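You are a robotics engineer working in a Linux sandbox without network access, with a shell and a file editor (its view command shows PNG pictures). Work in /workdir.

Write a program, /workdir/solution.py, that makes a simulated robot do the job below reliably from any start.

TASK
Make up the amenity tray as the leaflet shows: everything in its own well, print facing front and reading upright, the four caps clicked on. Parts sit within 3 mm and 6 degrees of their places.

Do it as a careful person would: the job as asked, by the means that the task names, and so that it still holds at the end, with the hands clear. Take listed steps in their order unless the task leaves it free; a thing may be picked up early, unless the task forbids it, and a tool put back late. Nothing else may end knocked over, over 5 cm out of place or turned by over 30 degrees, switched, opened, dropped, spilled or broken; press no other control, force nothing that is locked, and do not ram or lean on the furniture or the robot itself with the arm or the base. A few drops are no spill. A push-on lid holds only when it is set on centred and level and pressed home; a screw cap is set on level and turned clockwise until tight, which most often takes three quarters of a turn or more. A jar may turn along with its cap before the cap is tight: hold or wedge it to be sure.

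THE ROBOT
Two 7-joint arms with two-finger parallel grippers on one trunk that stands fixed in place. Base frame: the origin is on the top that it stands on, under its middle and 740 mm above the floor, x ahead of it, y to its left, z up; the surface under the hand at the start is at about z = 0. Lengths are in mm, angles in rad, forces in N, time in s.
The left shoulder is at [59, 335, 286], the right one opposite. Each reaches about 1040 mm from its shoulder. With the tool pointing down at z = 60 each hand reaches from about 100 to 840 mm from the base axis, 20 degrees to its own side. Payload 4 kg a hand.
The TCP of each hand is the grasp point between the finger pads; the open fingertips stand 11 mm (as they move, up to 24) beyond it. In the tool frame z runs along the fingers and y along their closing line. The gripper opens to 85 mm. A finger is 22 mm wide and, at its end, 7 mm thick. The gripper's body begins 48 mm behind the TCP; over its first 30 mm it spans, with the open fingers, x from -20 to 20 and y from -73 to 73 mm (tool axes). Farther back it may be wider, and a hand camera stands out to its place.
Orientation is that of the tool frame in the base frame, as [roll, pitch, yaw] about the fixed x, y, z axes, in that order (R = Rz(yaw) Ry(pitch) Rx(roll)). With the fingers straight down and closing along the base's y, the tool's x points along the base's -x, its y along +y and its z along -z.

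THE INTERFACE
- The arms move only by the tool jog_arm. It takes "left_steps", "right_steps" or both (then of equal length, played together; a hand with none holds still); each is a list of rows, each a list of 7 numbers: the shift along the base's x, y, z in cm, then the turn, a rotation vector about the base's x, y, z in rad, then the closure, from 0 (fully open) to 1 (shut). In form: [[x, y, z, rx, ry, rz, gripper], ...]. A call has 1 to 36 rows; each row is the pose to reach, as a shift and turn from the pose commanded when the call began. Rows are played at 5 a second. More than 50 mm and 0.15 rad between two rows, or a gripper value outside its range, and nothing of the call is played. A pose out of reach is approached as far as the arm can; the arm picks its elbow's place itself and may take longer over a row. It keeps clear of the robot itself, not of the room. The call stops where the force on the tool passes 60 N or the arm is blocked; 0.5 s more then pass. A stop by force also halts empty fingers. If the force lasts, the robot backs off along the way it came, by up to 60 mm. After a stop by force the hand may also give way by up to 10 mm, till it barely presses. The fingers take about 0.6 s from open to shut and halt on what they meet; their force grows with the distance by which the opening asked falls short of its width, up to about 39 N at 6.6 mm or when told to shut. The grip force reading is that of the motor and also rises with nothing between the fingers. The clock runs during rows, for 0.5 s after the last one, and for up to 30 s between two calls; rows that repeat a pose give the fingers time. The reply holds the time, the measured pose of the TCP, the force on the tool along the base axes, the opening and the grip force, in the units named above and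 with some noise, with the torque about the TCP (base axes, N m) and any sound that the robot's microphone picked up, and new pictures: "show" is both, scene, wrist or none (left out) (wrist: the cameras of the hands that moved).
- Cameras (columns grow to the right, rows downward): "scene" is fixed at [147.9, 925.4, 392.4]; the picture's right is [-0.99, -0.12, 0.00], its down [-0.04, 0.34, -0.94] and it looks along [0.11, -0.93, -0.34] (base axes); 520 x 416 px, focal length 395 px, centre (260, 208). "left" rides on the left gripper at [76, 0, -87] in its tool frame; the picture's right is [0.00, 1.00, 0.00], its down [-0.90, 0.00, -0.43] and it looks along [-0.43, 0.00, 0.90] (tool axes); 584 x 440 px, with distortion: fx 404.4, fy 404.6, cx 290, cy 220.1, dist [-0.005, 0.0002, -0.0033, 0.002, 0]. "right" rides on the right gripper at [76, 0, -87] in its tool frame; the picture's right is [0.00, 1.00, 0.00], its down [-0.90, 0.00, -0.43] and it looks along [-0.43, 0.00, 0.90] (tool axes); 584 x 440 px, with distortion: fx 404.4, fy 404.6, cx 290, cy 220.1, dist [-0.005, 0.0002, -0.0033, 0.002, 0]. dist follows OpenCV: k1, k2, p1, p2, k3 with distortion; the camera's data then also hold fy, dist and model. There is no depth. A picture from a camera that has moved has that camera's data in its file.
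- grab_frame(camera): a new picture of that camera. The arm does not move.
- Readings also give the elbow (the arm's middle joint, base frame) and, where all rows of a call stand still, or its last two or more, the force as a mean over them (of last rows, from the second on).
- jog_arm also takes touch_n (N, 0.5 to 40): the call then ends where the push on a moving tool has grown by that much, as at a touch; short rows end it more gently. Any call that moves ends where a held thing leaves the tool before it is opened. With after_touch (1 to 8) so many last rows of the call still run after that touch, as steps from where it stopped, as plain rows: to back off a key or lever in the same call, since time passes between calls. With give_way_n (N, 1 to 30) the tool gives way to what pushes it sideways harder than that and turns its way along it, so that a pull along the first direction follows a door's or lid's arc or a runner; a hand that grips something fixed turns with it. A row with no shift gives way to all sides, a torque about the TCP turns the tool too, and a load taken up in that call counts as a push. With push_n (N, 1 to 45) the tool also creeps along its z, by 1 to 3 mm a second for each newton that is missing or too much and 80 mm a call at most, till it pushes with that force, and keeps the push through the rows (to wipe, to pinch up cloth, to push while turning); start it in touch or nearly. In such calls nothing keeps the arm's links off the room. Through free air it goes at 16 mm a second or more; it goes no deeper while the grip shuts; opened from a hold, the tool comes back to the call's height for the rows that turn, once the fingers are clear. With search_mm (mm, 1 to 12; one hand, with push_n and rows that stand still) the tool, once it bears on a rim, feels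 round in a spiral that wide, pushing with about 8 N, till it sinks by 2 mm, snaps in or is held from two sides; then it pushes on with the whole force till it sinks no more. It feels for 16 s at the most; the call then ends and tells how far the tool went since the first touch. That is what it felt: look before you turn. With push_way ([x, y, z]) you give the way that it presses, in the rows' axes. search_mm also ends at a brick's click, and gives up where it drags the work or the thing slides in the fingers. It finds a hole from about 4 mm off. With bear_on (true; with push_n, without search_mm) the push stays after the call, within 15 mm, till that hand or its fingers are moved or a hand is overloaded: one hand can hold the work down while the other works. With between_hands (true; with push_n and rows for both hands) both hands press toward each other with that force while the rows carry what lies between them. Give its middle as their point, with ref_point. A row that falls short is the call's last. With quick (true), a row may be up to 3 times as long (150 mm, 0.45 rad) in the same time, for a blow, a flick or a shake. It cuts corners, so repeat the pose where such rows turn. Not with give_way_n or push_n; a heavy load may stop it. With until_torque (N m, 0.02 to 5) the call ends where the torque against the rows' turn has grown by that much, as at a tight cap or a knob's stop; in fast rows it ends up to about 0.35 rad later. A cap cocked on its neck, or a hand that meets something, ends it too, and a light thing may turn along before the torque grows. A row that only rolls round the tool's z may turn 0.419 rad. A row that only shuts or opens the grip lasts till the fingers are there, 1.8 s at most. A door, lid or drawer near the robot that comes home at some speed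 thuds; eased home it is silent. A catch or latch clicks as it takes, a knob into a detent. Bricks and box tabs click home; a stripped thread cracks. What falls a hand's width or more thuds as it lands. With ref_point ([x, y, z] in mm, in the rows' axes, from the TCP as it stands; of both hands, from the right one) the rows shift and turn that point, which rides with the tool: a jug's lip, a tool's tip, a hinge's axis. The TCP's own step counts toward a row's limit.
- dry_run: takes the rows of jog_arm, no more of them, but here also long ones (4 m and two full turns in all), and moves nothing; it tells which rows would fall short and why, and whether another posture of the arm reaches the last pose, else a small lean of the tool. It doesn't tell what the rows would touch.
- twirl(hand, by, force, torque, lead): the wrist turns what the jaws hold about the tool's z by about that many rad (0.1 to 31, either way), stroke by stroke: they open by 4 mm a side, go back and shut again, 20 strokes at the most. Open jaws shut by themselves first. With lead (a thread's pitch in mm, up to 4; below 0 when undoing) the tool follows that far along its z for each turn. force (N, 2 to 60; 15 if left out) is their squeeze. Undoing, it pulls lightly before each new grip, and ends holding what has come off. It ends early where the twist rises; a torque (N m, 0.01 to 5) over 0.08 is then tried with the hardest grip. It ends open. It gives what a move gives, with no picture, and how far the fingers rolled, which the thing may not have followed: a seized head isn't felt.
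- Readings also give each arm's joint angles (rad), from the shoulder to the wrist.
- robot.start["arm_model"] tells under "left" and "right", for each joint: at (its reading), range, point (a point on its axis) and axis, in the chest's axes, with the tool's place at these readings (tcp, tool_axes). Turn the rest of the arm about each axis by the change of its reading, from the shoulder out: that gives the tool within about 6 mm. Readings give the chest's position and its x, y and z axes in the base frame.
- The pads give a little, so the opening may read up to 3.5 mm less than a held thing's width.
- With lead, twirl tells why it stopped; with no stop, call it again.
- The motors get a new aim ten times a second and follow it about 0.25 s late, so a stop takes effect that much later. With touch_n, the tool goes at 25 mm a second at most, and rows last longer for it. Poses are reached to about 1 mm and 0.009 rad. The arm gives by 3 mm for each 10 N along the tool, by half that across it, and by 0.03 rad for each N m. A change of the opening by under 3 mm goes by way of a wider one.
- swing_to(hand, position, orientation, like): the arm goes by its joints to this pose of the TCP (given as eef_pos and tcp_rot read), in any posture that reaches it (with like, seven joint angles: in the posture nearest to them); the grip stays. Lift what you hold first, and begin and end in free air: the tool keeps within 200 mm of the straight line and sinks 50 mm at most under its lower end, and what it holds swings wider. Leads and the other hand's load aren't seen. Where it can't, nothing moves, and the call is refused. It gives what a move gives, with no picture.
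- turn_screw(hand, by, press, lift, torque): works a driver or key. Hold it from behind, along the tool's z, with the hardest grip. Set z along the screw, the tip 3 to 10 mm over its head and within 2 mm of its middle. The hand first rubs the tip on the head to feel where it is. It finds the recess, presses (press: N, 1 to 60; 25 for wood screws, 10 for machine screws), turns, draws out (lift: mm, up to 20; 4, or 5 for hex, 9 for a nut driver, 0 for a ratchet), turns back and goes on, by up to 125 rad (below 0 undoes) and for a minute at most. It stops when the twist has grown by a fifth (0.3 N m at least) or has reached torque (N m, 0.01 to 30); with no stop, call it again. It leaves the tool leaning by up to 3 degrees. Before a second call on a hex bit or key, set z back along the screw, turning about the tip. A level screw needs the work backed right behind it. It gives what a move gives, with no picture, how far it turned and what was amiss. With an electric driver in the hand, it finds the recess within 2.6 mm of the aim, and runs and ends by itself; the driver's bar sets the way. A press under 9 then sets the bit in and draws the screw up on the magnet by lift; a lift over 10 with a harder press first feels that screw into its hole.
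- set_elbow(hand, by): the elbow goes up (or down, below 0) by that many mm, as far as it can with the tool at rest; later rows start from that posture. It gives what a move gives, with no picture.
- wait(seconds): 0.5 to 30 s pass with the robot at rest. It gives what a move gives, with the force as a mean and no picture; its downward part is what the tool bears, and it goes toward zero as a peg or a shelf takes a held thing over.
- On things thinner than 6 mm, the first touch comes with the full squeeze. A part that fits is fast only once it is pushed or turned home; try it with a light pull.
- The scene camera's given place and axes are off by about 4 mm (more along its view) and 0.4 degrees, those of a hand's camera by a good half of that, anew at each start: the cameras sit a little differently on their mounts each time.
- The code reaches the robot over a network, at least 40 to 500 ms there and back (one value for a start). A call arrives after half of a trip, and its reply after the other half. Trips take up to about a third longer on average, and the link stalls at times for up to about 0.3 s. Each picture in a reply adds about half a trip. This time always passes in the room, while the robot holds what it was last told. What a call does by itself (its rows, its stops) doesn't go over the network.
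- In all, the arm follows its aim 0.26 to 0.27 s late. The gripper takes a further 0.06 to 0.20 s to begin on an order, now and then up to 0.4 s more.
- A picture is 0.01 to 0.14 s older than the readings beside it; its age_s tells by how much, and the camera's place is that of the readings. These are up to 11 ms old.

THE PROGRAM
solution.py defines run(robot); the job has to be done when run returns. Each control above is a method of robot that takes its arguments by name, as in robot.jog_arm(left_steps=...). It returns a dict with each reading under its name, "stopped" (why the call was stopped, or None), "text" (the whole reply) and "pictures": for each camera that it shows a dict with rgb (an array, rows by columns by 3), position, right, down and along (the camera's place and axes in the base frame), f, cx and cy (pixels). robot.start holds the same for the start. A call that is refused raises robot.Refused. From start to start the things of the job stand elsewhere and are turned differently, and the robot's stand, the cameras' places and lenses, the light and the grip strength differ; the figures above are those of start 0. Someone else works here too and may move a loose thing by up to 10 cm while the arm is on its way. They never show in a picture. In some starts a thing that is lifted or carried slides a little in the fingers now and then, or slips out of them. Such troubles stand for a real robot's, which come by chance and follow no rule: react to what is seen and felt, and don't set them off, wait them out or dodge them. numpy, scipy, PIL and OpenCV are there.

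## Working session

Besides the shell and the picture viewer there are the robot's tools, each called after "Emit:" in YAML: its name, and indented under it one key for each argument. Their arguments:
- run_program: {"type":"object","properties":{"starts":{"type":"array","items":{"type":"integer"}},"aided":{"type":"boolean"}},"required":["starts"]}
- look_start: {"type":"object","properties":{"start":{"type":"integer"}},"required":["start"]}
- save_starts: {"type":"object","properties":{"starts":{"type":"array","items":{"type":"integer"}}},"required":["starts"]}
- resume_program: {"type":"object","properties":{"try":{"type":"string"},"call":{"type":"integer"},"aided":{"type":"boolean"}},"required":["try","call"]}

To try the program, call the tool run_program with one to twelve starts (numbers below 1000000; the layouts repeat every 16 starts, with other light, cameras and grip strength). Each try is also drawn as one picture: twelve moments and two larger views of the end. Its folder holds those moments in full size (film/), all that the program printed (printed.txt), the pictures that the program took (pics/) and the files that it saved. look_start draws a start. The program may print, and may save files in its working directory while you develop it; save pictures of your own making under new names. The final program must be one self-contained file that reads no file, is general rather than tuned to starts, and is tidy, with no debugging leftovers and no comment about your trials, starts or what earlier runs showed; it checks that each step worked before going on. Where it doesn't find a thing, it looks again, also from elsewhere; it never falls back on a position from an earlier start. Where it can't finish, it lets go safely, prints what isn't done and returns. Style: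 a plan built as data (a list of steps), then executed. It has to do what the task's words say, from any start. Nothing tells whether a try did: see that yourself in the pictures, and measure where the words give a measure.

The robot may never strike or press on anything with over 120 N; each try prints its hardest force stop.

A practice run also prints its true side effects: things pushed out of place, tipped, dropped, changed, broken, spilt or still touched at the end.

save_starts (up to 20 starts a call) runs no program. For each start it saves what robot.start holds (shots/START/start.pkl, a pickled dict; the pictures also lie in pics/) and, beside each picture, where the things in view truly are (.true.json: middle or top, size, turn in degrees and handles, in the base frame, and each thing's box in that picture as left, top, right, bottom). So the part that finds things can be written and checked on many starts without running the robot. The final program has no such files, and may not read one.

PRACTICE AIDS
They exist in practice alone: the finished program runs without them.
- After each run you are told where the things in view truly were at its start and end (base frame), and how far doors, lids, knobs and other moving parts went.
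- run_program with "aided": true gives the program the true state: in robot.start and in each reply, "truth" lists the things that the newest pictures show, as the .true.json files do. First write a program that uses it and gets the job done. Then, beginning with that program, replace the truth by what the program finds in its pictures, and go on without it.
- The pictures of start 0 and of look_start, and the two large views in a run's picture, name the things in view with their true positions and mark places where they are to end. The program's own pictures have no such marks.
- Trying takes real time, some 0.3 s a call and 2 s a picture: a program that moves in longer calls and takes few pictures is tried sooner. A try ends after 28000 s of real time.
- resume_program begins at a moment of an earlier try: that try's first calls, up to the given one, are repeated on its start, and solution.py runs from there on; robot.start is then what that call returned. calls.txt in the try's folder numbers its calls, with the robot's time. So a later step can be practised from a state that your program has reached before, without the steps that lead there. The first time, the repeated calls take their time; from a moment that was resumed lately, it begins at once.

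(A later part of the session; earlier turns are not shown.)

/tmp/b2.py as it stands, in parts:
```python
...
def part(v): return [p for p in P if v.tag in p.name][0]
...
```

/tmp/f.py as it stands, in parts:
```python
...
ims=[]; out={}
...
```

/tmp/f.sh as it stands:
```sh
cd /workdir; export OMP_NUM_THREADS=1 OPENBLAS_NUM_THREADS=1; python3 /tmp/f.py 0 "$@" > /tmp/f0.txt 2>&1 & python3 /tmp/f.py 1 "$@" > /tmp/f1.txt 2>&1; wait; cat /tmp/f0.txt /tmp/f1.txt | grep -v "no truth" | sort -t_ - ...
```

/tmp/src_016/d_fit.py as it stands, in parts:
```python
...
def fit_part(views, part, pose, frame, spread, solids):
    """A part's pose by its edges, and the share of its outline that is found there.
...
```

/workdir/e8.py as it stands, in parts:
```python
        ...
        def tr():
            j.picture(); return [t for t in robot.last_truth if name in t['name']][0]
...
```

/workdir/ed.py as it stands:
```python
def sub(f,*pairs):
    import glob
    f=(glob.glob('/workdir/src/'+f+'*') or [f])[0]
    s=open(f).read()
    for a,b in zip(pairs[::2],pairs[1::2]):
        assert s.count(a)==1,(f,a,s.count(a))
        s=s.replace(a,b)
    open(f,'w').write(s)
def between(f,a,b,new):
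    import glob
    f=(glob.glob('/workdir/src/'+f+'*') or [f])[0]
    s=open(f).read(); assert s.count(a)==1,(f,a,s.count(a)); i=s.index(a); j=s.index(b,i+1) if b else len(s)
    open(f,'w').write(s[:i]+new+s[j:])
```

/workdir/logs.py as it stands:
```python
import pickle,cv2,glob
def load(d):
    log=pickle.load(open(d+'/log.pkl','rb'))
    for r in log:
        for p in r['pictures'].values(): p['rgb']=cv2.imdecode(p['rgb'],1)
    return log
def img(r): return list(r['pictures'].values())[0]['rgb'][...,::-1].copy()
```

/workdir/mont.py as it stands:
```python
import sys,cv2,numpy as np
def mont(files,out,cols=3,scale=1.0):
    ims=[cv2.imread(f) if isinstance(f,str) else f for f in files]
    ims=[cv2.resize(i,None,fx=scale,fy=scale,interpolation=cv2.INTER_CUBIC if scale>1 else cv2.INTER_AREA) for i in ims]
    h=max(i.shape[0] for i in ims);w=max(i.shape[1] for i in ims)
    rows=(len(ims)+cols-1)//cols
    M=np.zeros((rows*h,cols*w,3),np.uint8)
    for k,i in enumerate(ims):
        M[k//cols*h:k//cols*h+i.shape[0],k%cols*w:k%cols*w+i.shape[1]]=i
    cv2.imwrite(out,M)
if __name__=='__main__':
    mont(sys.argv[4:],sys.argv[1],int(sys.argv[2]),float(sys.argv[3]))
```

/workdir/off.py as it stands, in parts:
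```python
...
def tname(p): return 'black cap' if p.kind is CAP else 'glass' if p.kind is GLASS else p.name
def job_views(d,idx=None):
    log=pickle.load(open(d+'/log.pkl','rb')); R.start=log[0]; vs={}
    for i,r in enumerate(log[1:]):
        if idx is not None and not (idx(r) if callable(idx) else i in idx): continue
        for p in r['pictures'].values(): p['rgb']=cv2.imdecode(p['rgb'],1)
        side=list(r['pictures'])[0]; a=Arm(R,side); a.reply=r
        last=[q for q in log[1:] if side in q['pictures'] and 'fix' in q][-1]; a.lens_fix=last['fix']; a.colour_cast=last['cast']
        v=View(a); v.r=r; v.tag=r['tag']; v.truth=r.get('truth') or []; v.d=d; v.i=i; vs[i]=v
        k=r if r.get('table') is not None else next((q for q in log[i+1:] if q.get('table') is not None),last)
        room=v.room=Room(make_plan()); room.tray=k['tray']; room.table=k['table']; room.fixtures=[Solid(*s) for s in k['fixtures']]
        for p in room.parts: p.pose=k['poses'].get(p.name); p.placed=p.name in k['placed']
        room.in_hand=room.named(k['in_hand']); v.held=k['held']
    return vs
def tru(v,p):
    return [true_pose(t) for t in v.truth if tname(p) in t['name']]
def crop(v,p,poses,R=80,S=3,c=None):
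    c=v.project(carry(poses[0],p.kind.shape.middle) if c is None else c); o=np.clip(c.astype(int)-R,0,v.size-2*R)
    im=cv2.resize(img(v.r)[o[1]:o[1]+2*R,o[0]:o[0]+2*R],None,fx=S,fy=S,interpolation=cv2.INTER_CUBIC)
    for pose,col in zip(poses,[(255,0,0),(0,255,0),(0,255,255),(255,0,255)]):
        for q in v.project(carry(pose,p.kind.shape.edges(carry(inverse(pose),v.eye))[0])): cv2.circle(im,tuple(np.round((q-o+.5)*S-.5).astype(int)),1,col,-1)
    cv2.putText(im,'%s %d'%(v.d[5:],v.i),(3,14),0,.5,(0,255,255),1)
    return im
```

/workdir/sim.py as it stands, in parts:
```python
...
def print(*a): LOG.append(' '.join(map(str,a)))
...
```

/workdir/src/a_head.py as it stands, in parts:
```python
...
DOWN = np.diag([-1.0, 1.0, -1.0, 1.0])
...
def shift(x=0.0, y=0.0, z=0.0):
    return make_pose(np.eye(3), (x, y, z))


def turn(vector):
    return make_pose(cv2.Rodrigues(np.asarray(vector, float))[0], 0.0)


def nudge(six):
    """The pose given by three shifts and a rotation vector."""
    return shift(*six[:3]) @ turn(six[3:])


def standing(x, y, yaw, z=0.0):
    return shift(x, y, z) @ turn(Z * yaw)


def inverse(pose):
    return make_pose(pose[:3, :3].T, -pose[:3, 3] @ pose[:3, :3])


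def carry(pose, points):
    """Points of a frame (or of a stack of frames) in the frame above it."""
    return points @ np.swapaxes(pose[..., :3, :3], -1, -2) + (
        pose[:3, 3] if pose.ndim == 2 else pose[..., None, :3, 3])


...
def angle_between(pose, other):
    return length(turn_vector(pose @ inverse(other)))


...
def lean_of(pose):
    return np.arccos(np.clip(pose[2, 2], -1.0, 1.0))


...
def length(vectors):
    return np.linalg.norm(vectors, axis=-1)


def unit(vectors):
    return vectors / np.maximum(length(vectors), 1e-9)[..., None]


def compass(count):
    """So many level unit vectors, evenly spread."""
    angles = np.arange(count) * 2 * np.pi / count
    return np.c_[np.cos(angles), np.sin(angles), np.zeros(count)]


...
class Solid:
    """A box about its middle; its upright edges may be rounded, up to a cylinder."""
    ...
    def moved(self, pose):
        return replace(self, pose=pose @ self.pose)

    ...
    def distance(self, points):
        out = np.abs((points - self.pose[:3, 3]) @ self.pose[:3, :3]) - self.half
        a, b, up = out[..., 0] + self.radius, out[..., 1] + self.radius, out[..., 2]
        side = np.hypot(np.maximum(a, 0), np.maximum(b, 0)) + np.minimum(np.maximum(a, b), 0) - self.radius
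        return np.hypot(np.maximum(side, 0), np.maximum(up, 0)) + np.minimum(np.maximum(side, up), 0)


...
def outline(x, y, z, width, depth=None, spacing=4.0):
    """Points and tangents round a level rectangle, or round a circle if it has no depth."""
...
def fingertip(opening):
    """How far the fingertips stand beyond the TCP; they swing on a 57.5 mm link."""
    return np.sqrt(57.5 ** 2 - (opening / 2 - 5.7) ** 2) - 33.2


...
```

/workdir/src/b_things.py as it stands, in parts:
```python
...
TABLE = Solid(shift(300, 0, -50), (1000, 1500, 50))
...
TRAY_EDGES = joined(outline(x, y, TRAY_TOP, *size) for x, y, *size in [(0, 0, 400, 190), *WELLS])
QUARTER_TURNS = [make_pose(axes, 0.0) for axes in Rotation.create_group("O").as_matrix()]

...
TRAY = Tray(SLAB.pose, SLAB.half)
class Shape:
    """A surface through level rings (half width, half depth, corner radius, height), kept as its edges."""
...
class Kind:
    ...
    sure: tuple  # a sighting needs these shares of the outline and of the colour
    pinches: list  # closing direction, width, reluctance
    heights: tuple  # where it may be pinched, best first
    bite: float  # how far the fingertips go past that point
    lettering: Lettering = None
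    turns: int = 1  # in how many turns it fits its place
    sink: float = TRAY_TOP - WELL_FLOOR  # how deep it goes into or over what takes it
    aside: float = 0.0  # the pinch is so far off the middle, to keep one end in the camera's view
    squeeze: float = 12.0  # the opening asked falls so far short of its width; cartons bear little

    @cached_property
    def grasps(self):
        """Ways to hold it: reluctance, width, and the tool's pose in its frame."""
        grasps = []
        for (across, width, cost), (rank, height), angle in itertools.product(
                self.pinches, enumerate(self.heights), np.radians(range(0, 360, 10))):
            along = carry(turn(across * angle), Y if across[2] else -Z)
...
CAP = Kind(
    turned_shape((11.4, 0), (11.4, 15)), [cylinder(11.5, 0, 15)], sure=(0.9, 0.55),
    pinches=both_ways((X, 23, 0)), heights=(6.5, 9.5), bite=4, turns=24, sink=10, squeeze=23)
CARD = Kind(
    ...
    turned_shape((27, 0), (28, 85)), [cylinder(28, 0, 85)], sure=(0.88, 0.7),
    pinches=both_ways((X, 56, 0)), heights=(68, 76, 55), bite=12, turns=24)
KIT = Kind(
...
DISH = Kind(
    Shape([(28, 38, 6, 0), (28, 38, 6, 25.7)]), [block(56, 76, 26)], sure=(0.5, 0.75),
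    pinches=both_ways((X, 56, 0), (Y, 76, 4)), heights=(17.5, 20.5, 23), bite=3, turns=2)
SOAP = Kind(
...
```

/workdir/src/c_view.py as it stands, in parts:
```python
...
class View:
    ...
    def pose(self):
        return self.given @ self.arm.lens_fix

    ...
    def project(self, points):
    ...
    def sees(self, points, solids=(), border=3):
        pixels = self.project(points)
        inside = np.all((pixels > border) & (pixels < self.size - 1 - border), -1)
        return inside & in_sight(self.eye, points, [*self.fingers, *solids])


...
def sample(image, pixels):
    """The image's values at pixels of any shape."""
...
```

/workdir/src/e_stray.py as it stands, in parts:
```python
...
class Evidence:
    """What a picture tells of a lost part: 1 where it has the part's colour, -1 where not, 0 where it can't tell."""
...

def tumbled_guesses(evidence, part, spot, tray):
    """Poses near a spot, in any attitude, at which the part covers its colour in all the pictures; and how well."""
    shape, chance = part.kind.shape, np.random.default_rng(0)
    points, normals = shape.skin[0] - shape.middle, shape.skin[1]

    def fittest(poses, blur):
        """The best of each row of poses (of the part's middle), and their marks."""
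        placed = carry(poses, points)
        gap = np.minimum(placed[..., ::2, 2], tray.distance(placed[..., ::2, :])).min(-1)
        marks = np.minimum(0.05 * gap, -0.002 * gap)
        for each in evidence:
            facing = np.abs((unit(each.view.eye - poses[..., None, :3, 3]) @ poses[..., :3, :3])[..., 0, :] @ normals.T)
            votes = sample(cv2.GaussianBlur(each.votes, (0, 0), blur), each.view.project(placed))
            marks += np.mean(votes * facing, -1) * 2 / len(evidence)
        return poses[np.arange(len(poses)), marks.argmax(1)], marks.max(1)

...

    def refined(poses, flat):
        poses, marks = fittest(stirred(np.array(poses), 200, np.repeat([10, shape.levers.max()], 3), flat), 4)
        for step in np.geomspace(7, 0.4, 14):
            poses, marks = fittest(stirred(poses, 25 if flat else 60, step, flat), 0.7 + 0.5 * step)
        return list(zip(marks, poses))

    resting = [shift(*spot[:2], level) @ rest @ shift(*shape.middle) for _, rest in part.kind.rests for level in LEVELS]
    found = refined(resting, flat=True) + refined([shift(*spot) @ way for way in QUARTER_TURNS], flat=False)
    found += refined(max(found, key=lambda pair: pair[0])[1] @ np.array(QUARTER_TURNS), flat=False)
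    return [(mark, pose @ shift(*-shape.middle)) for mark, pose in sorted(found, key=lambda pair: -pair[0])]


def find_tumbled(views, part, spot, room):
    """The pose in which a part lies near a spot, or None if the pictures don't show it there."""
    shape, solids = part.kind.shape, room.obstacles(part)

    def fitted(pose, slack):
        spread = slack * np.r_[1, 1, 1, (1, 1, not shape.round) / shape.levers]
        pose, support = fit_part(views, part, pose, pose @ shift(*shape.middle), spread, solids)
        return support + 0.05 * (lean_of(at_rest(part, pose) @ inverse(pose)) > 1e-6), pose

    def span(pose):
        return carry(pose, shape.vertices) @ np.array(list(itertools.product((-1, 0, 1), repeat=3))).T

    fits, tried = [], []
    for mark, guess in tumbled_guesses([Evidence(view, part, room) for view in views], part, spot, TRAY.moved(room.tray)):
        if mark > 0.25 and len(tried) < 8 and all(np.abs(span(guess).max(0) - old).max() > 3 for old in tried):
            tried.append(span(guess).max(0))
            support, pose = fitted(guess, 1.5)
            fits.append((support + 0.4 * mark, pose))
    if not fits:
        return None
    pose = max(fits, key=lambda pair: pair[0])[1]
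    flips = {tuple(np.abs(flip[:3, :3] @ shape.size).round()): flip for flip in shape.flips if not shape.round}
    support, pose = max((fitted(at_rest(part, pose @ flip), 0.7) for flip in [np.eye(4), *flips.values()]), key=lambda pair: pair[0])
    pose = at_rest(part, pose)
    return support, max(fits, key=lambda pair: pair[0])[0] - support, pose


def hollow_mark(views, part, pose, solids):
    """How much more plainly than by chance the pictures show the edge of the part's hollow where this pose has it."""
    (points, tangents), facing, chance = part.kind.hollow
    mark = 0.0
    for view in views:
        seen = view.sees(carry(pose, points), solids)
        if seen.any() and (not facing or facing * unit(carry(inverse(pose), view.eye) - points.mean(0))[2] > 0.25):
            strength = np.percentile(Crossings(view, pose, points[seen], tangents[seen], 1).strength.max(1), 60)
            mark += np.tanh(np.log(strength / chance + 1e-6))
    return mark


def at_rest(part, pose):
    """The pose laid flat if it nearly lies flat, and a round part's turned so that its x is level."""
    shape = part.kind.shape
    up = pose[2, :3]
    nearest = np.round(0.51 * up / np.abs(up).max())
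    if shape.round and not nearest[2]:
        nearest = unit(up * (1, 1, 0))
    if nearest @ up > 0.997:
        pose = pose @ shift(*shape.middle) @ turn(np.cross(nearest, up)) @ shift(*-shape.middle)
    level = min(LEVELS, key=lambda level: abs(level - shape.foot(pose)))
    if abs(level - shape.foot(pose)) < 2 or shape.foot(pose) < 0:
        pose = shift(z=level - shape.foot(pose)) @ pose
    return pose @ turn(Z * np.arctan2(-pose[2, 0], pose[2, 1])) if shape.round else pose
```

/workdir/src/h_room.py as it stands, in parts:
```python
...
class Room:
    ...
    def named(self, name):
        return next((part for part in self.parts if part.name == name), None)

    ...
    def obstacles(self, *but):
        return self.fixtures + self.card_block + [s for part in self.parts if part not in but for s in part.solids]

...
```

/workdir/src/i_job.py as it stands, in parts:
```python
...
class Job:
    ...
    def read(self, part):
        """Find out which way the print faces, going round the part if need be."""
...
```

```bash
cd /workdir && cat > /tmp/g.py <<'EOF'
exec(open('/workdir/off.py').read())
vs=job_views('drops/9_bluedentalkit'); print([[(t['centre'],t['tilt']) for t in v.truth if 'blue' in t['name']] for v in vs.values()])
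data=[]
for d in ('drops/9_soapdish','drops/5_soapdish','drops/11_leftglass','drops/15_leftglass'):
    vs=list(job_views(d).values())[1:]; p=vs[0].room.named('soap dish'); data.append((vs,p,tru(vs[0],p)[0]))
print([t for t in vs[0].truth if 'dish' in t['name']])
for H,top,bot,r in [(25.7,0,0,6),(26,2,0,6),(26,2,2,6),(26,3,0,6),(26,3,3,6),(26,3,0,4),(26,2,0,4),(26,1.2,0,4),(26,1.2,0,6),(26,2,0,2)]:
    rings=[(28-bot*(1-np.sin(a)),38-bot*(1-np.sin(a)),r,bot*(1-np.cos(a))) for a in (np.radians([20,55,90]) if bot else [np.pi/2])]+[(28-top*(1-np.sin(a)),38-top*(1-np.sin(a)),r,H-top*(1-np.cos(a))) for a in (np.radians([90,55,20]) if top else [np.pi/2])]
    DISH.shape=Shape(rings); o=[]
    for vs,p,P in data:
        Q,s=fit_part(vs,p,P,P,(1,1,0,0,0,.02),vs[0].room.obstacles(p)); o.append(round(s,2))
    print(H,top,bot,r,np.array(o))
EOF
python3 /tmp/g.py
```

```text
[[([299.0, 168.0, 23.0], 94)], [([296.0, 171.0, 23.0], 94)], [([290.0, 178.0, 22.0], 94)], [([287.0, 181.0, 22.0], 94)]]
[{'name': 'china soap dish', 'centre': [403.0, -652.0, 13.0], 'size': [56.0, 76.0, 26.0], 'yaw': 180.0, 'tilt': 0, 'foot_top_z': [0.0, 26.0]}]
25.7 0 0 6 [0.87 0.81 0.74 0.81]
26 2 0 6 [0.82 0.77 0.69 0.75]
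26 2 2 6 [0.93 0.86 0.72 0.81]
26 3 0 6 [0.72 0.65 0.6  0.64]
26 3 3 6 [0.88 0.79 0.68 0.8 ]
26 3 0 4 [0.74 0.66 0.6  0.61]
26 2 0 4 [0.79 0.73 0.68 0.72]
26 1.2 0 4 [0.8  0.73 0.71 0.72]
26 1.2 0 6 [0.83 0.77 0.74 0.75]
26 2 0 2 [0.74 0.73 0.58 0.65]
```

```bash
cd /workdir && cat > /tmp/e.py <<'EOF'
import sys; sys.path.insert(0,'/workdir')
from ed import *
sub('e_stray','def tumbled_guesses(evidence, part, spot, tray):','def tumbled_guesses(evidence, part, spot, ground):',
'gap = np.minimum(placed[..., ::2, 2], tray.distance(placed[..., ::2, :])).min(-1)','gap = np.min([solid.distance(placed[..., ::2, :]) for solid in ground], (0, -1))',
'''    found = refined(resting, flat=True) + refined([shift(*spot) @ way for way in QUARTER_TURNS], flat=False)
''','''    found = refined(resting, flat=True) + refined(shift(*spot) @ QUARTER_TURNS, flat=False)
''','@ np.array(QUARTER_TURNS)','@ QUARTER_TURNS','return list(zip(marks, poses))','return list(zip(marks + 0.1 * flat, poses))',
'''    fits, tried = [], []
    for mark, guess in tumbled_guesses([Evidence(view, part, room) for view in views], part, spot, TRAY.moved(room.tray)):
''','''    fits, tried, ground = [], [], [TABLE, TRAY.moved(room.tray), *room.card_block]
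    for mark, guess in tumbled_guesses([Evidence(view, part, room) for view in views], part, spot, ground):
''')
sub('b_','''    squeeze: float = 12.0''','''    hollow: tuple = None  # an inner edge that tells its ends apart, the end it is seen from, and its least contrast
    squeeze: float = 12.0''','''bite=4, turns=24, sink=10, squeeze=23)''','''bite=4, turns=24, sink=10, squeeze=23,
    hollow=(outline(0, 0, 0, 17, spacing=2), -1, 3.0))''','''bite=12, turns=24)''','''bite=12, turns=24, hollow=(outline(0, 0, 9, 46), 0, 3.0))''',
'''heights=(17.5, 20.5, 23), bite=3, turns=2)''','''heights=(17.5, 20.5, 23), bite=3, turns=2,
    hollow=(outline(0, 0, 25, 46, 66), 1, 6.0))''')
EOF
python3 /tmp/e.py; bash /tmp/f.sh dish card cap glass| sed 's/ n[0-9].* m / /; s/tilt //; s/foot //; s/err //' | grep -E "dish|card" | paste - - ; cat > /tmp/g.py <<'EOF'
exec(open('/workdir/off.py').read())
PS={**pickle.load(open('/tmp/poses0.pkl','rb')),**pickle.load(open('/tmp/poses1.pkl','rb'))}; ims=[]
for d,P in sorted(PS.items(),key=lambda k:k[0].split('_')[1]):
    vs=list(job_views(d).values()); room=vs[-1].room; p=room.named(vs[0].tag[5:])
    if not p.kind.hollow: continue
    m=p.kind.shape.middle; Q=P@shift(*m)@turn(X*np.pi)@shift(*-m)
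    print(d,[np.round([hollow_mark([v],p,A,room.obstacles(p)) for v in vs],1) for A in (P,Q)])
    if p.kind is CAP: ims.append(np.vstack([cv2.convertScaleAbs(crop(v,p,[],30,4,carry(P,m)),alpha=2.5) for v in vs[:2]]))
cv2.imwrite('v/a.png',np.hstack(ims))
EOF
python3 /tmp/g.py | sed 's/array//g; s/  */ /g'
```

```text
5_soapdish 1.06 sup 0.93 [-0.1 0.2 -0.1] 179/ 0 0.0 6s	9_soapdish 1.12 sup 0.95 [-0.1 -0.5 -0.1] 179/ 0 18.0 6s
11_soapdish 0.61 sup 0.89 [-0.7 0.4 0. ] 89/ 90 18.0 5s	9_welcomecard 1.43 sup 0.92 [ 5.8 -1.5 -0.5] 90/ 90 0.0 6s
5_welcomecard 1.48 sup 0.95 [-0.8 -0.8 -0.3] 103/ 75 0.0 6s	11_welcomecard 1.02 sup 0.94 [-0.6 0.1 0.1] 75/104 0.0 6s
15_welcomecard 1.46 sup 0.91 [-1.1 -0.3 -0.3] 110/ 70 0.0 6s	
drops/13_capofthecondit [([0., 0., 0., 0.]), ([0.8, 0.8, 1. , 1. ], dtype=float32)]
drops/9_capofthecondit [([0., 0., 0., 0.]), ([0. , 0.7, 0.8, 0.8])]
drops/3_capoftheshampo [([0., 0., 0., 0.]), ([ 0.9, -0. , 0.8, 0.9], dtype=float32)]
drops/15_capoftheshampo [([0.9, 0.6, 0.7, 0.6], dtype=float32), ([0., 0., 0., 0.])]
drops/14_leftglass [([-0.1, -0.7, -0.6, -0.2], dtype=float32), ([ 0. , -0.8, -0.8, -0.8])]
drops/11_leftglass [([ 0. , -0.5, -0.5, 0.7], dtype=float32), ([-0.2, -0.6, -0.2, 0.1], dtype=float32)]
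drops/13_leftglass [([-0.2, -0.4, -0.4, 0.4], dtype=float32), ([-0.6, -0.7, -0.5, -0.7], dtype=float32)]
drops/15_leftglass [([-0.3, -0.7, -0.3, -0.6], dtype=float32), ([-0.5, -0.7, -0.8, -0.9], dtype=float32)]
drops/5_rightglass [([-0.2, -0.2, -0.5, 0.1], dtype=float32), ([-0.3, -0.7, -0.8, -0.6], dtype=float32)]
drops/5_soapdish [([0., 0., 0., 0.]), ([1., 1., 1., 1.], dtype=float32)]
drops/11_soapdish [([1., 0., 0.]), ([0. , 0.5, 0. ])]
drops/9_soapdish [([0., 0., 0., 0.]), ([1., 1., 1., 1.], dtype=float32)]
```

View /workdir/v/a.png

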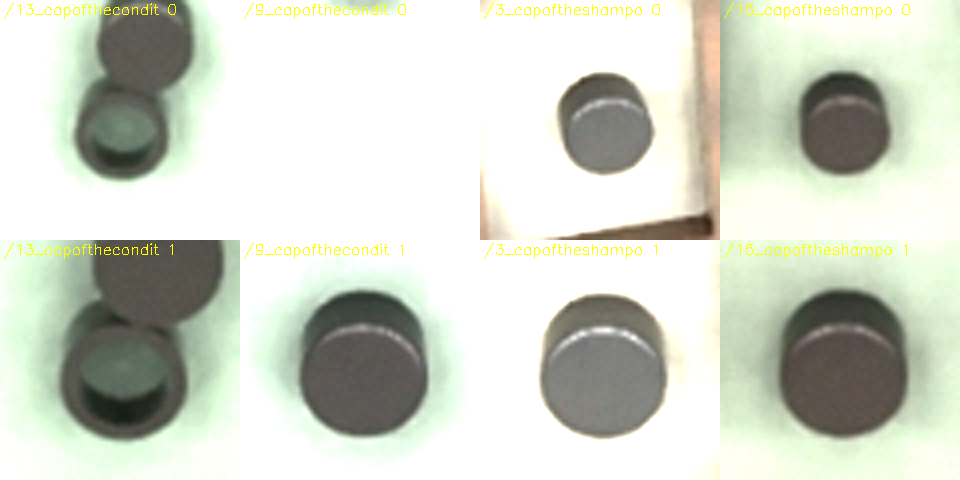

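```bash
cd /workdir && cat > /tmp/e.py <<'EOF'
import sys; sys.path.insert(0,'/workdir')
from ed import *
sub('off.py',"room.fixtures=[Solid(*s) for s in k['fixtures']]","room.fixtures=[Solid(*s) for s in k['fixtures'][:11]]; room.card_block=[Solid(*s) for s in k['fixtures'][11:]]")
between('e_stray','def hollow_mark','def at_rest','''def hollow_mark(views, part, pose, solids):
    """Above zero if the pictures show the edge of the part's hollow where this pose has it, below if they don't."""
    *rings, facing, least = part.kind.hollow
    spots, mark = carry(pose, np.array(rings)), 0.0
    for view in views:
        seen = view.sees(spots, solids).all(0)
        if seen.mean() > 0.7 and (not facing or facing * unit(view.eye - spots.mean((0, 1))) @ pose[:3, 2] > 0.25):
            one, other = np.log(sample(view.rgb, view.project(spots[:, seen])) + 10)
            mark += np.mean(np.tanh(np.abs(one - other) / 0.12)) - least
    return mark


''')
sub('b_','hollow=(outline(0, 0, 0, 17, spacing=2), -1, 3.0)','hollow=(6.3 * CIRCLE, 1.5 * CIRCLE, -1, 0.35)','hollow=(outline(0, 0, 9, 46), 0, 3.0)','hollow=(24 * CIRCLE + 5 * Z, 24 * CIRCLE + 13 * Z, 0, 0.3)',
'hollow=(outline(0, 0, 25, 46, 66), 1, 6.0)','hollow=(SQUARE * (25.5, 35.5, 0) + 25 * Z, SQUARE * (21.5, 31.5, 0) + 25 * Z, 1, 0.5)',
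'# an inner edge that tells its ends apart, the end it is seen from, and its least contrast','# spots on either side of an inner edge, the end it is seen from, its least contrast',
'QUARTER_TURNS = [','CIRCLE = compass(32)\nSQUARE = CIRCLE / np.abs(CIRCLE).max(1, keepdims=True)\nQUARTER_TURNS = [')
EOF
python3 /tmp/e.py; python3 /tmp/g.py | sed 's/array//g; s/  */ /g; s/, dtype=float32//g';  bash /tmp/f.sh 9_welc
```

```text
drops/13_capofthecondit [([0., 0., 0., 0.]), ([0.4, 0.3, 0.5, 0.6])]
drops/9_capofthecondit [([0., 0., 0., 0.]), ([ 0. , -0.2, 0.4, 0.3])]
drops/3_capoftheshampo [([0., 0., 0., 0.]), ([-0.2, -0.2, 0.4, 0.3])]
drops/15_capoftheshampo [([-0.2, -0.2, 0.3, 0.4]), ([0., 0., 0., 0.])]
drops/14_leftglass [([0.1, 0.2, 0.2, 0.1]), ([ 0. , -0.1, -0.2, -0.1])]
drops/11_leftglass [([0.2, 0.2, 0.2, 0.4]), ([-0. , -0.1, 0.2, 0.3])]
drops/13_leftglass [([0. , 0.2, 0.2, 0.5]), ([-0.1, -0.1, -0. , -0. ])]
drops/15_leftglass [([0.1, 0.2, 0.3, 0.3]), ([ 0. , -0.1, -0.1, -0.2])]
drops/5_rightglass [([0. , 0.2, 0.2, 0.5]), ([ 0. , -0.1, 0. , 0. ])]
drops/5_soapdish [([0., 0., 0., 0.]), ([0.5, 0.5, 0.4, 0.5])]
drops/11_soapdish [([0.4, 0. , 0. ]), ([0. , 0.2, 0. ])]
drops/9_soapdish [([0., 0., 0., 0.]), ([0.5, 0.5, 0.5, 0.5])]
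9_welcomecard n4 1 d 8 m 1.40 sup 0.86 err [ 0.6 -0.6 -0.5] tilt 90/ 90 foot 0.0 7s
```

```bash
cd /workdir && sed -i 's/for v in vs\[:2\]/for v in vs[2:]/; s/alpha=2.5/alpha=1.6/' /tmp/g.py && python3 /tmp/g.py >/dev/null 2>&1; bash /tmp/f.sh dish cap glass >/dev/null; python3 /tmp/g.py > /dev/null
```

```text
(no output)
```

View /workdir/v/a.png

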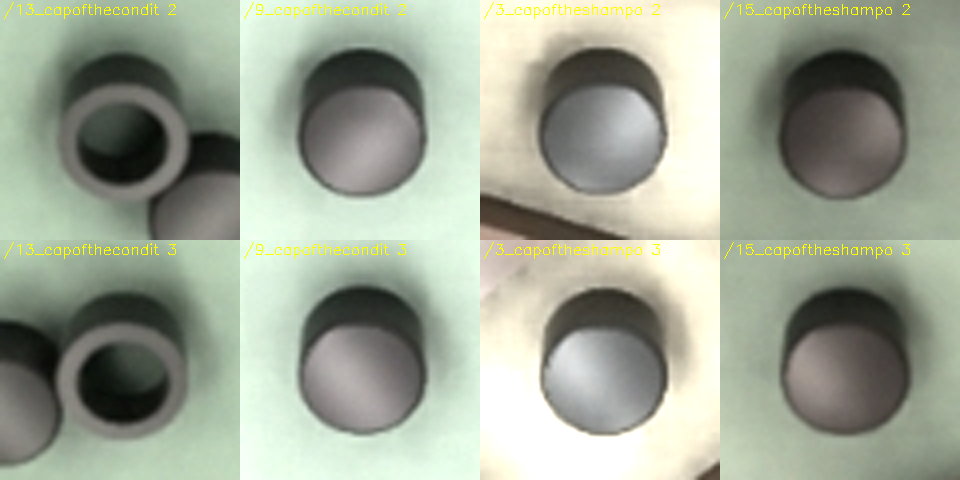

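```bash
cd /workdir && cat > /tmp/e.py <<'EOF'
import sys; sys.path.insert(0,'/workdir')
from ed import *
sub('e_stray','one, other = np.log','lighter, darker = np.log','np.mean(np.tanh(np.abs(one - other) / 0.12)) - least','np.mean(np.clip((lighter - darker) / step - 0.3, 0, 1)) - 0.2','facing, least =','facing, step =')
sub('b_','hollow=(6.3 * CIRCLE, 1.5 * CIRCLE, -1, 0.35)','hollow=(9.3 * CIRCLE, 6.6 * CIRCLE, -1, 0.25)','13 * Z, 0, 0.3)','13 * Z, 0, 0.08)','25 * Z, 1, 0.5)','25 * Z, 1, 0.3)',
'# spots on either side of an inner edge, the end it is seen from, its least contrast','# spots just outside its hollow and just inside, the end they are seen from, their contrast')
EOF
python3 /tmp/e.py; python3 /tmp/g.py | sed 's/array//g; s/  */ /g; s/, dtype=float32//g'
cat > /tmp/m.py <<'EOF'
exec(open('/workdir/off.py').read())
import os
L=[]
for d in sorted(glob.glob('runs/01[012]_*')):
    log=pickle.load(open(d+'/log.pkl','rb'))
    rs=[r for r in log[1:] if r.get('in_hand')]
    if not rs: continue
    n='loads/'+d[5:]; os.makedirs(n,exist_ok=True); pickle.dump([dict(log[0],pictures={})]+rs,open(n+'/log.pkl','wb'))
    for v in job_views(n).values():
        p=v.room.in_hand; P=v.tool@v.held; m=carry(P,p.kind.shape.middle); tr=[t for t in v.truth if tname(p) in t['name'] and length(m-t['centre'])<25]
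        if tr and (length(m-tr[0]['centre'])>2.6 or tr[0]['tilt']>=3): print(n[6:],v.i,p.name,(tr[0]['centre']-m).round(1),tr[0]['tilt'],v.opening,round(np.degrees(lean_of(v.tool@DOWN))))
        L.append(bool(tr))
print(len(L),sum(L))
EOF
python3 /tmp/m.py | sed 's/  */ /g' | paste - -
```

```text
drops/13_capofthecondit [([0., 0., 0., 0.]), ([0.1, 0.3, 0.8, 0.8])]
drops/9_capofthecondit [([0., 0., 0., 0.]), ([ 0. , -0.2, -0.2, -0.2])]
drops/3_capoftheshampo [([0., 0., 0., 0.]), ([-0.2, -0.2, -0.2, -0.2])]
drops/15_capoftheshampo [([-0.2, -0.2, -0.2, -0.2]), ([0., 0., 0., 0.])]
drops/14_leftglass [([0.2, 0.3, 0.3, 0.2]), ([ 0. , -0.1, -0.2, -0.1])]
drops/11_leftglass [([0.3, 0.2, 0.3, 0.6]), ([-0. , -0. , 0.3, 0.3])]
drops/13_leftglass [([0.1, 0.2, 0.2, 0.5]), ([-0. , -0.1, -0. , -0. ])]
drops/15_leftglass [([-0.1, 0.3, 0.3, 0.3]), ([ 0. , -0.1, -0.1, -0.2])]
drops/5_rightglass [([0.1, 0.3, 0.2, 0.6]), ([ 0. , -0. , 0. , 0.1])]
drops/5_soapdish [([0., 0., 0., 0.]), ([0.7, 0.8, 0.5, 0.5])]
drops/11_soapdish [([0.2, 0. , 0. ]), ([0., 0., 0.])]
drops/9_soapdish [([0., 0., 0., 0.]), ([0.8, 0.8, 0.7, 0.7])]
010_start0 2 bath gel [-0.8 -0.3 -3.1] 0 29.3 0	010_start0 12 soap dish [ 0.4 -0.3 -3. ] 1 55.8 15
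010_start5 11 white dental kit [-0.3 -0.5 5.8] 0 21.7 0	010_start6 11 white dental kit [ 0. -0.5 3.1] 0 23.8 1
011_start13 0 conditioner [ 0.5 -0.4 -4.7] 1 30.2 0	011_start3 14 soap dish [-0.7 -0. -3.6] 2 56.1 30
011_start3 18 shower cap box [ 1.5 0.8 -4. ] 1 51.6 15	012_start16 10 right glass [-1.1 0.5 -4. ] 0 54.5 0
012_start16 13 soap dish [ 2.1 0.6 -4.9] 1 56.1 15	012_start16 15 shower cap box [ 0.8 -0.1 -5.4] 1 19.6 15
012_start16 16 cotton pads box [ 0.3 0. -7.4] 0 19.4 15	012_start17 9 welcome card [-0.9 1.6 1.4] 10 2.8 0
012_start21 15 shower cap box [ 1.5 0.3 -2.8] 1 19.7 45	012_start26 11 blue dental kit [ 0.3 -0.6 -1.5] 3 23.2 0
012_start26 14 yellow soap [ 0.1 0.1 -2.8] 0 42.3 15	012_start27 16 cotton pads box [-0.3 -0.1 -6.1] 2 51.1 30
012_start27 17 cotton pads box [ 0.6 0.3 -5.5] 0 51.1 30	012_start27 18 cotton pads box [ 0.4 0.1 -5.4] 1 51.1 32
012_start29 17 cotton pads box [-0.9 2.2 1.4] 11 19.8 1	385 354
```

```bash
cd /workdir && cat > /tmp/m.py <<'EOF'
exec(open('/workdir/off.py').read())
L=[]
for n in sorted(glob.glob('loads/012*')+glob.glob('loads/011_start3')+glob.glob('loads/010_start0'))[int(sys.argv[1])::2]:
    for v in job_views(n).values():
        p=v.room.in_hand; P=v.tool@v.held; m=carry(P,p.kind.shape.middle); tr=[t for t in v.truth if tname(p) in t['name'] and length(m-t['centre'])<25]
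        if not tr: continue
        across=v.tool[:3,1]; pinch=standing(0,0,np.arctan2(-across[0],across[1])); pinch[:3,3]=carry(v.tool,Z*(fingertip(v.opening)-p.kind.bite)); o=[]
        for dz,a in ((0,0),(-5,0),(-10,0),(5,0),(0,.1),(0,-.1),(0,.2),(0,-.2)):
            Q,s=fit_part([v],p,pinch@nudge([0,0,dz,0,a,0])@inverse(pinch)@P,pinch,(0.6,0.4,3,0.003,0.03,0.004),[])
            o.append([s,*((tr[0]['centre']-carry(Q,p.kind.shape.middle))@pinch[:3,:3]),np.degrees(lean_of(Q))-tr[0]['tilt'],(carry(Q,p.kind.shape.middle)-m)[2],np.degrees(angle_between(Q,P))])
        L.append((n[6:],v.i,p.name,v.opening,round(np.degrees(lean_of(v.tool@DOWN))),(tr[0]['centre']-m)[2],tr[0]['tilt'],np.array(o)))
pickle.dump(L,open('/tmp/L%s.pkl'%sys.argv[1],'wb'))
EOF
export OMP_NUM_THREADS=1 OPENBLAS_NUM_THREADS=1; python3 /tmp/m.py 0 & python3 /tmp/m.py 1; wait; cat > /tmp/m2.py <<'EOF'
import pickle,numpy as np
np.set_printoptions(suppress=True,precision=1,linewidth=200)
L=pickle.load(open('/tmp/L0.pkl','rb'))+pickle.load(open('/tmp/L1.pkl','rb'))
bad=lambda o:abs(o[3])>2.5 or abs(o[4])>2.5 or np.hypot(o[1],o[2])>1.8
for pen in (9,.3,.2,.1,.05):
    print(pen,sum(bad(l[-1][np.argmax(l[-1][:,0]-pen*(np.arange(8)>0))]) for l in L),len(L))
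for l in L:
    o=l[-1]; k=np.argmax(o[:,0]-.1*(np.arange(8)>0))
    if bad(o[0]) or bad(o[k]): print(*l[:5],round(l[5],1),l[6],'|',round(o[0,0],2),o[0,1:5],*((k,round(o[k,0],2),o[k,1:5]) if k else ()))
EOF
python3 /tmp/m2.py | sed 's/  */ /g'
```

```text
9 21 226
0.3 23 226
0.2 30 226
0.1 43 226
0.05 57 226
010_start0 7 cap of the body lotion 22.8 0 -0.4 0 | 0.44 [ 1.1 -0.6 -2.1 0.5] 7 0.87 [ 1.3 -0.7 -1.3 11.8]
010_start0 11 blue dental kit 22.6 0 -1.3 2 | 0.64 [-1.3 -0.6 2.7 -1.1] 2 0.89 [-1.4 -0.6 7.1 -1.5]
012_start16 7 cap of the body lotion 22.1 15 0.6 1 | 0.62 [ 0.4 -0.2 1. -0.9] 4 0.77 [ 0.5 -0.2 0.7 4.6]
012_start18 5 cap of the conditioner 22.8 15 -0.2 0 | 0.71 [-0.1 -0.2 -0.2 0.3] 6 0.91 [ 0. -0.1 -0.8 10.8]
012_start18 7 cap of the body lotion 22.4 1 -0.0 0 | 0.66 [-0.6 0.3 0.1 0.6] 5 0.85 [-0.5 0.4 0.2 5.5]
012_start21 1 conditioner 30.1 30 -0.0 0 | 0.28 [ 0.1 -0.1 1.9 1.3] 7 0.56 [-0.9 -0.4 2.2 11.9]
012_start21 4 cap of the shampoo 22.7 15 -0.2 1 | 0.63 [ 0.2 -0.6 0.1 0.6] 4 0.78 [ 0.3 -0.7 0.3 3.8]
012_start21 6 cap of the bath gel 22.8 15 -0.3 0 | 0.61 [ 0.1 -0.3 -0.2 0.2] 4 0.76 [ 0.2 -0.3 -0.5 5.1]
012_start21 11 blue dental kit 23.9 0 -2.4 2 | 0.84 [-0.7 -0.9 0.2 -0.4] 2 0.94 [-0.9 -1. 4.2 -0.3]
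012_start21 12 white dental kit 23.7 0 0.3 0 | 1.0 [0. 0.5 2.5 0.4]
012_start21 15 shower cap box 19.7 45 -2.8 1 | 0.64 [ 1.6 0.9 -1.2 0.2]
012_start25 6 cap of the bath gel 22.7 1 -0.1 1 | 0.66 [-0.3 -0. -0.3 -0. ] 5 0.95 [-0.2 -0. -0.1 4.6]
012_start25 11 blue dental kit 23.7 0 0.5 1 | 0.98 [-0.1 1.2 3.4 0.1]
012_start27 11 blue dental kit 23.5 0 0.2 0 | 0.96 [-0.1 0.4 2.7 0.1]
012_start27 16 cotton pads box 51.1 30 -6.1 2 | 0.71 [-0.4 -0.1 -6.4 -1.7]
012_start27 17 cotton pads box 51.1 30 -5.5 0 | 0.71 [ 0.2 0.3 -5.4 0.9] 2 0.87 [-0.4 0.3 0.7 0.4]
012_start27 18 cotton pads box 51.1 32 -5.4 1 | 0.84 [-0.2 0.1 -3.1 -0.1] 2 0.96 [-0.7 0.1 1.3 -0.2]
012_start29 2 bath gel 29.8 15 0.2 0 | 0.74 [-1.7 0.7 0.3 0.5]
012_start29 4 cap of the shampoo 22.7 0 0.3 0 | 0.86 [0.6 0.1 0.4 1.2] 5 1.0 [0.9 0. 0.4 5.5]
012_start29 5 cap of the conditioner 22.2 0 -0.1 0 | 0.9 [0.4 0.1 0.2 0.8] 5 1.0 [0.6 0.1 0.2 5.7]
012_start29 17 cotton pads box 19.8 1 1.4 11 | 0.48 [ 1.9 1. -1.2 -10.5] 7 0.79 [-0.6 1.3 0.2 0.3]
011_start3 5 cap of the conditioner 22.2 0 -0.3 0 | 0.89 [-0. -0. -0. 0.8] 5 1.0 [0.1 0. 0. 5.5]
011_start3 9 blue dental kit 23.4 0 -2.2 2 | 0.86 [-0.1 0.3 0.5 -0.5] 2 0.98 [-0.2 0.3 4.4 -0.1]
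011_start3 18 shower cap box 51.6 15 -4.0 1 | 0.45 [ 1.9 0.4 -0.5 0.1] 5 0.7 [ 0.7 0.6 -0.4 4. ]
011_start3 19 cotton pads box 19.7 0 0.2 0 | 0.55 [ 0.5 -0.3 -1.3 0.8] 5 0.67 [-0. -0.5 -0.4 3.8]
012_start17 5 cap of the conditioner 22.4 0 -0.3 0 | 0.56 [ 1.7 0.1 -0.7 0.9] 7 0.89 [ 2.1 -0.1 -0.6 11.6]
012_start17 7 cap of the body lotion 22.7 0 -0.3 0 | 0.36 [ 0.1 -0.1 -0.7 0.5] 7 0.58 [ 0.4 -0.2 -0. 11.7]
012_start17 9 welcome card 2.8 0 1.4 10 | 0.85 [ 1.4 0.9 2.2 -9.5] 7 1.0 [-1.1 1. 1.4 -0.2]
012_start17 14 blue dental kit 23.6 0 -0.9 1 | 0.8 [-0.7 0.9 0.7 -0.9] 1 0.96 [-0.9 0.9 3.6 -0.8]
012_start17 15 white dental kit 23.6 0 -0.1 0 | 1.0 [-0. -0.9 2.5 0.3]
012_start17 16 soap dish 56.0 15 -0.3 0 | 0.68 [0.1 0.6 0.6 0.1] 4 0.78 [ 0.4 0.6 -0.8 3.2]
012_start17 17 yellow soap 42.2 0 0.1 0 | 0.87 [-0.3 -0.3 2.5 1. ]
012_start19 8 welcome card 2.9 0 -0.6 0 | 0.77 [ 0.3 -0.3 -2.8 0.4] 4 0.9 [ 2.1 -0.4 2.2 5.6]
012_start19 12 white dental kit 23.6 45 -0.2 0 | 0.86 [-1.8 -0.4 -0. 0.5]
012_start23 3 body lotion 29.3 30 -0.2 1 | 0.54 [ 0.9 -0.2 -0.3 0.9] 5 0.74 [ 1. -0.3 -0.1 4.9]
012_start23 7 cap of the body lotion 22.7 0 -0.1 0 | 0.64 [ 1.3 -0. -0.8 0.1] 6 0.86 [ 1.1 -0. -1.1 11.1]
012_start23 15 shower cap box 51.2 14 -0.5 0 | 0.55 [ 1. -0.1 -0. 2.7] 2 0.67 [-0.7 0.3 12.6 1.6]
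012_start26 4 cap of the shampoo 22.6 1 -0.0 0 | 0.82 [0.2 0.6 0.4 0.3] 5 1.0 [0.3 0.9 0.5 6.2]
012_start26 5 cap of the conditioner 22.8 0 0.7 0 | 0.68 [0.1 0.7 0.7 0.2] 7 0.85 [ 0.3 0.7 1.1 11.6]
012_start26 7 cap of the body lotion 23.0 0 -0.5 0 | 0.77 [ 0.1 0.8 -0.6 0.5] 5 1.0 [ 0.2 1. -0.5 6. ]
012_start26 12 white dental kit 23.4 0 -1.3 2 | 0.89 [-0.1 -0.5 2.1 -0.5] 4 1.0 [-0.1 -0.5 3.9 1.2]
012_start26 13 soap dish 76.1 30 -0.0 0 | 0.52 [ 1.8 0.2 -0.5 0.3] 4 0.64 [ 2.2 0.1 -2. 3.8]
012_start28 0 shampoo 29.6 15 0.4 0 | 0.8 [-1.9 0.3 1.3 0.2]
012_start28 11 soap dish 75.8 15 0.1 0 | 0.59 [-1.6 0.6 1.6 2. ] 4 0.7 [-1.2 0.3 0.1 3.3]
012_start30 8 welcome card 2.7 0 0.2 0 | 0.66 [0.6 0.7 1. 0.6] 7 0.98 [-2.1 0.6 2.2 10. ]
012_start30 12 white dental kit 23.6 0 0.3 0 | 1.0 [0.4 0.1 3.1 0.3]
012_start30 14 yellow soap 41.8 0 -0.1 0 | 0.95 [-1.9 0.3 0.5 0.1]
```

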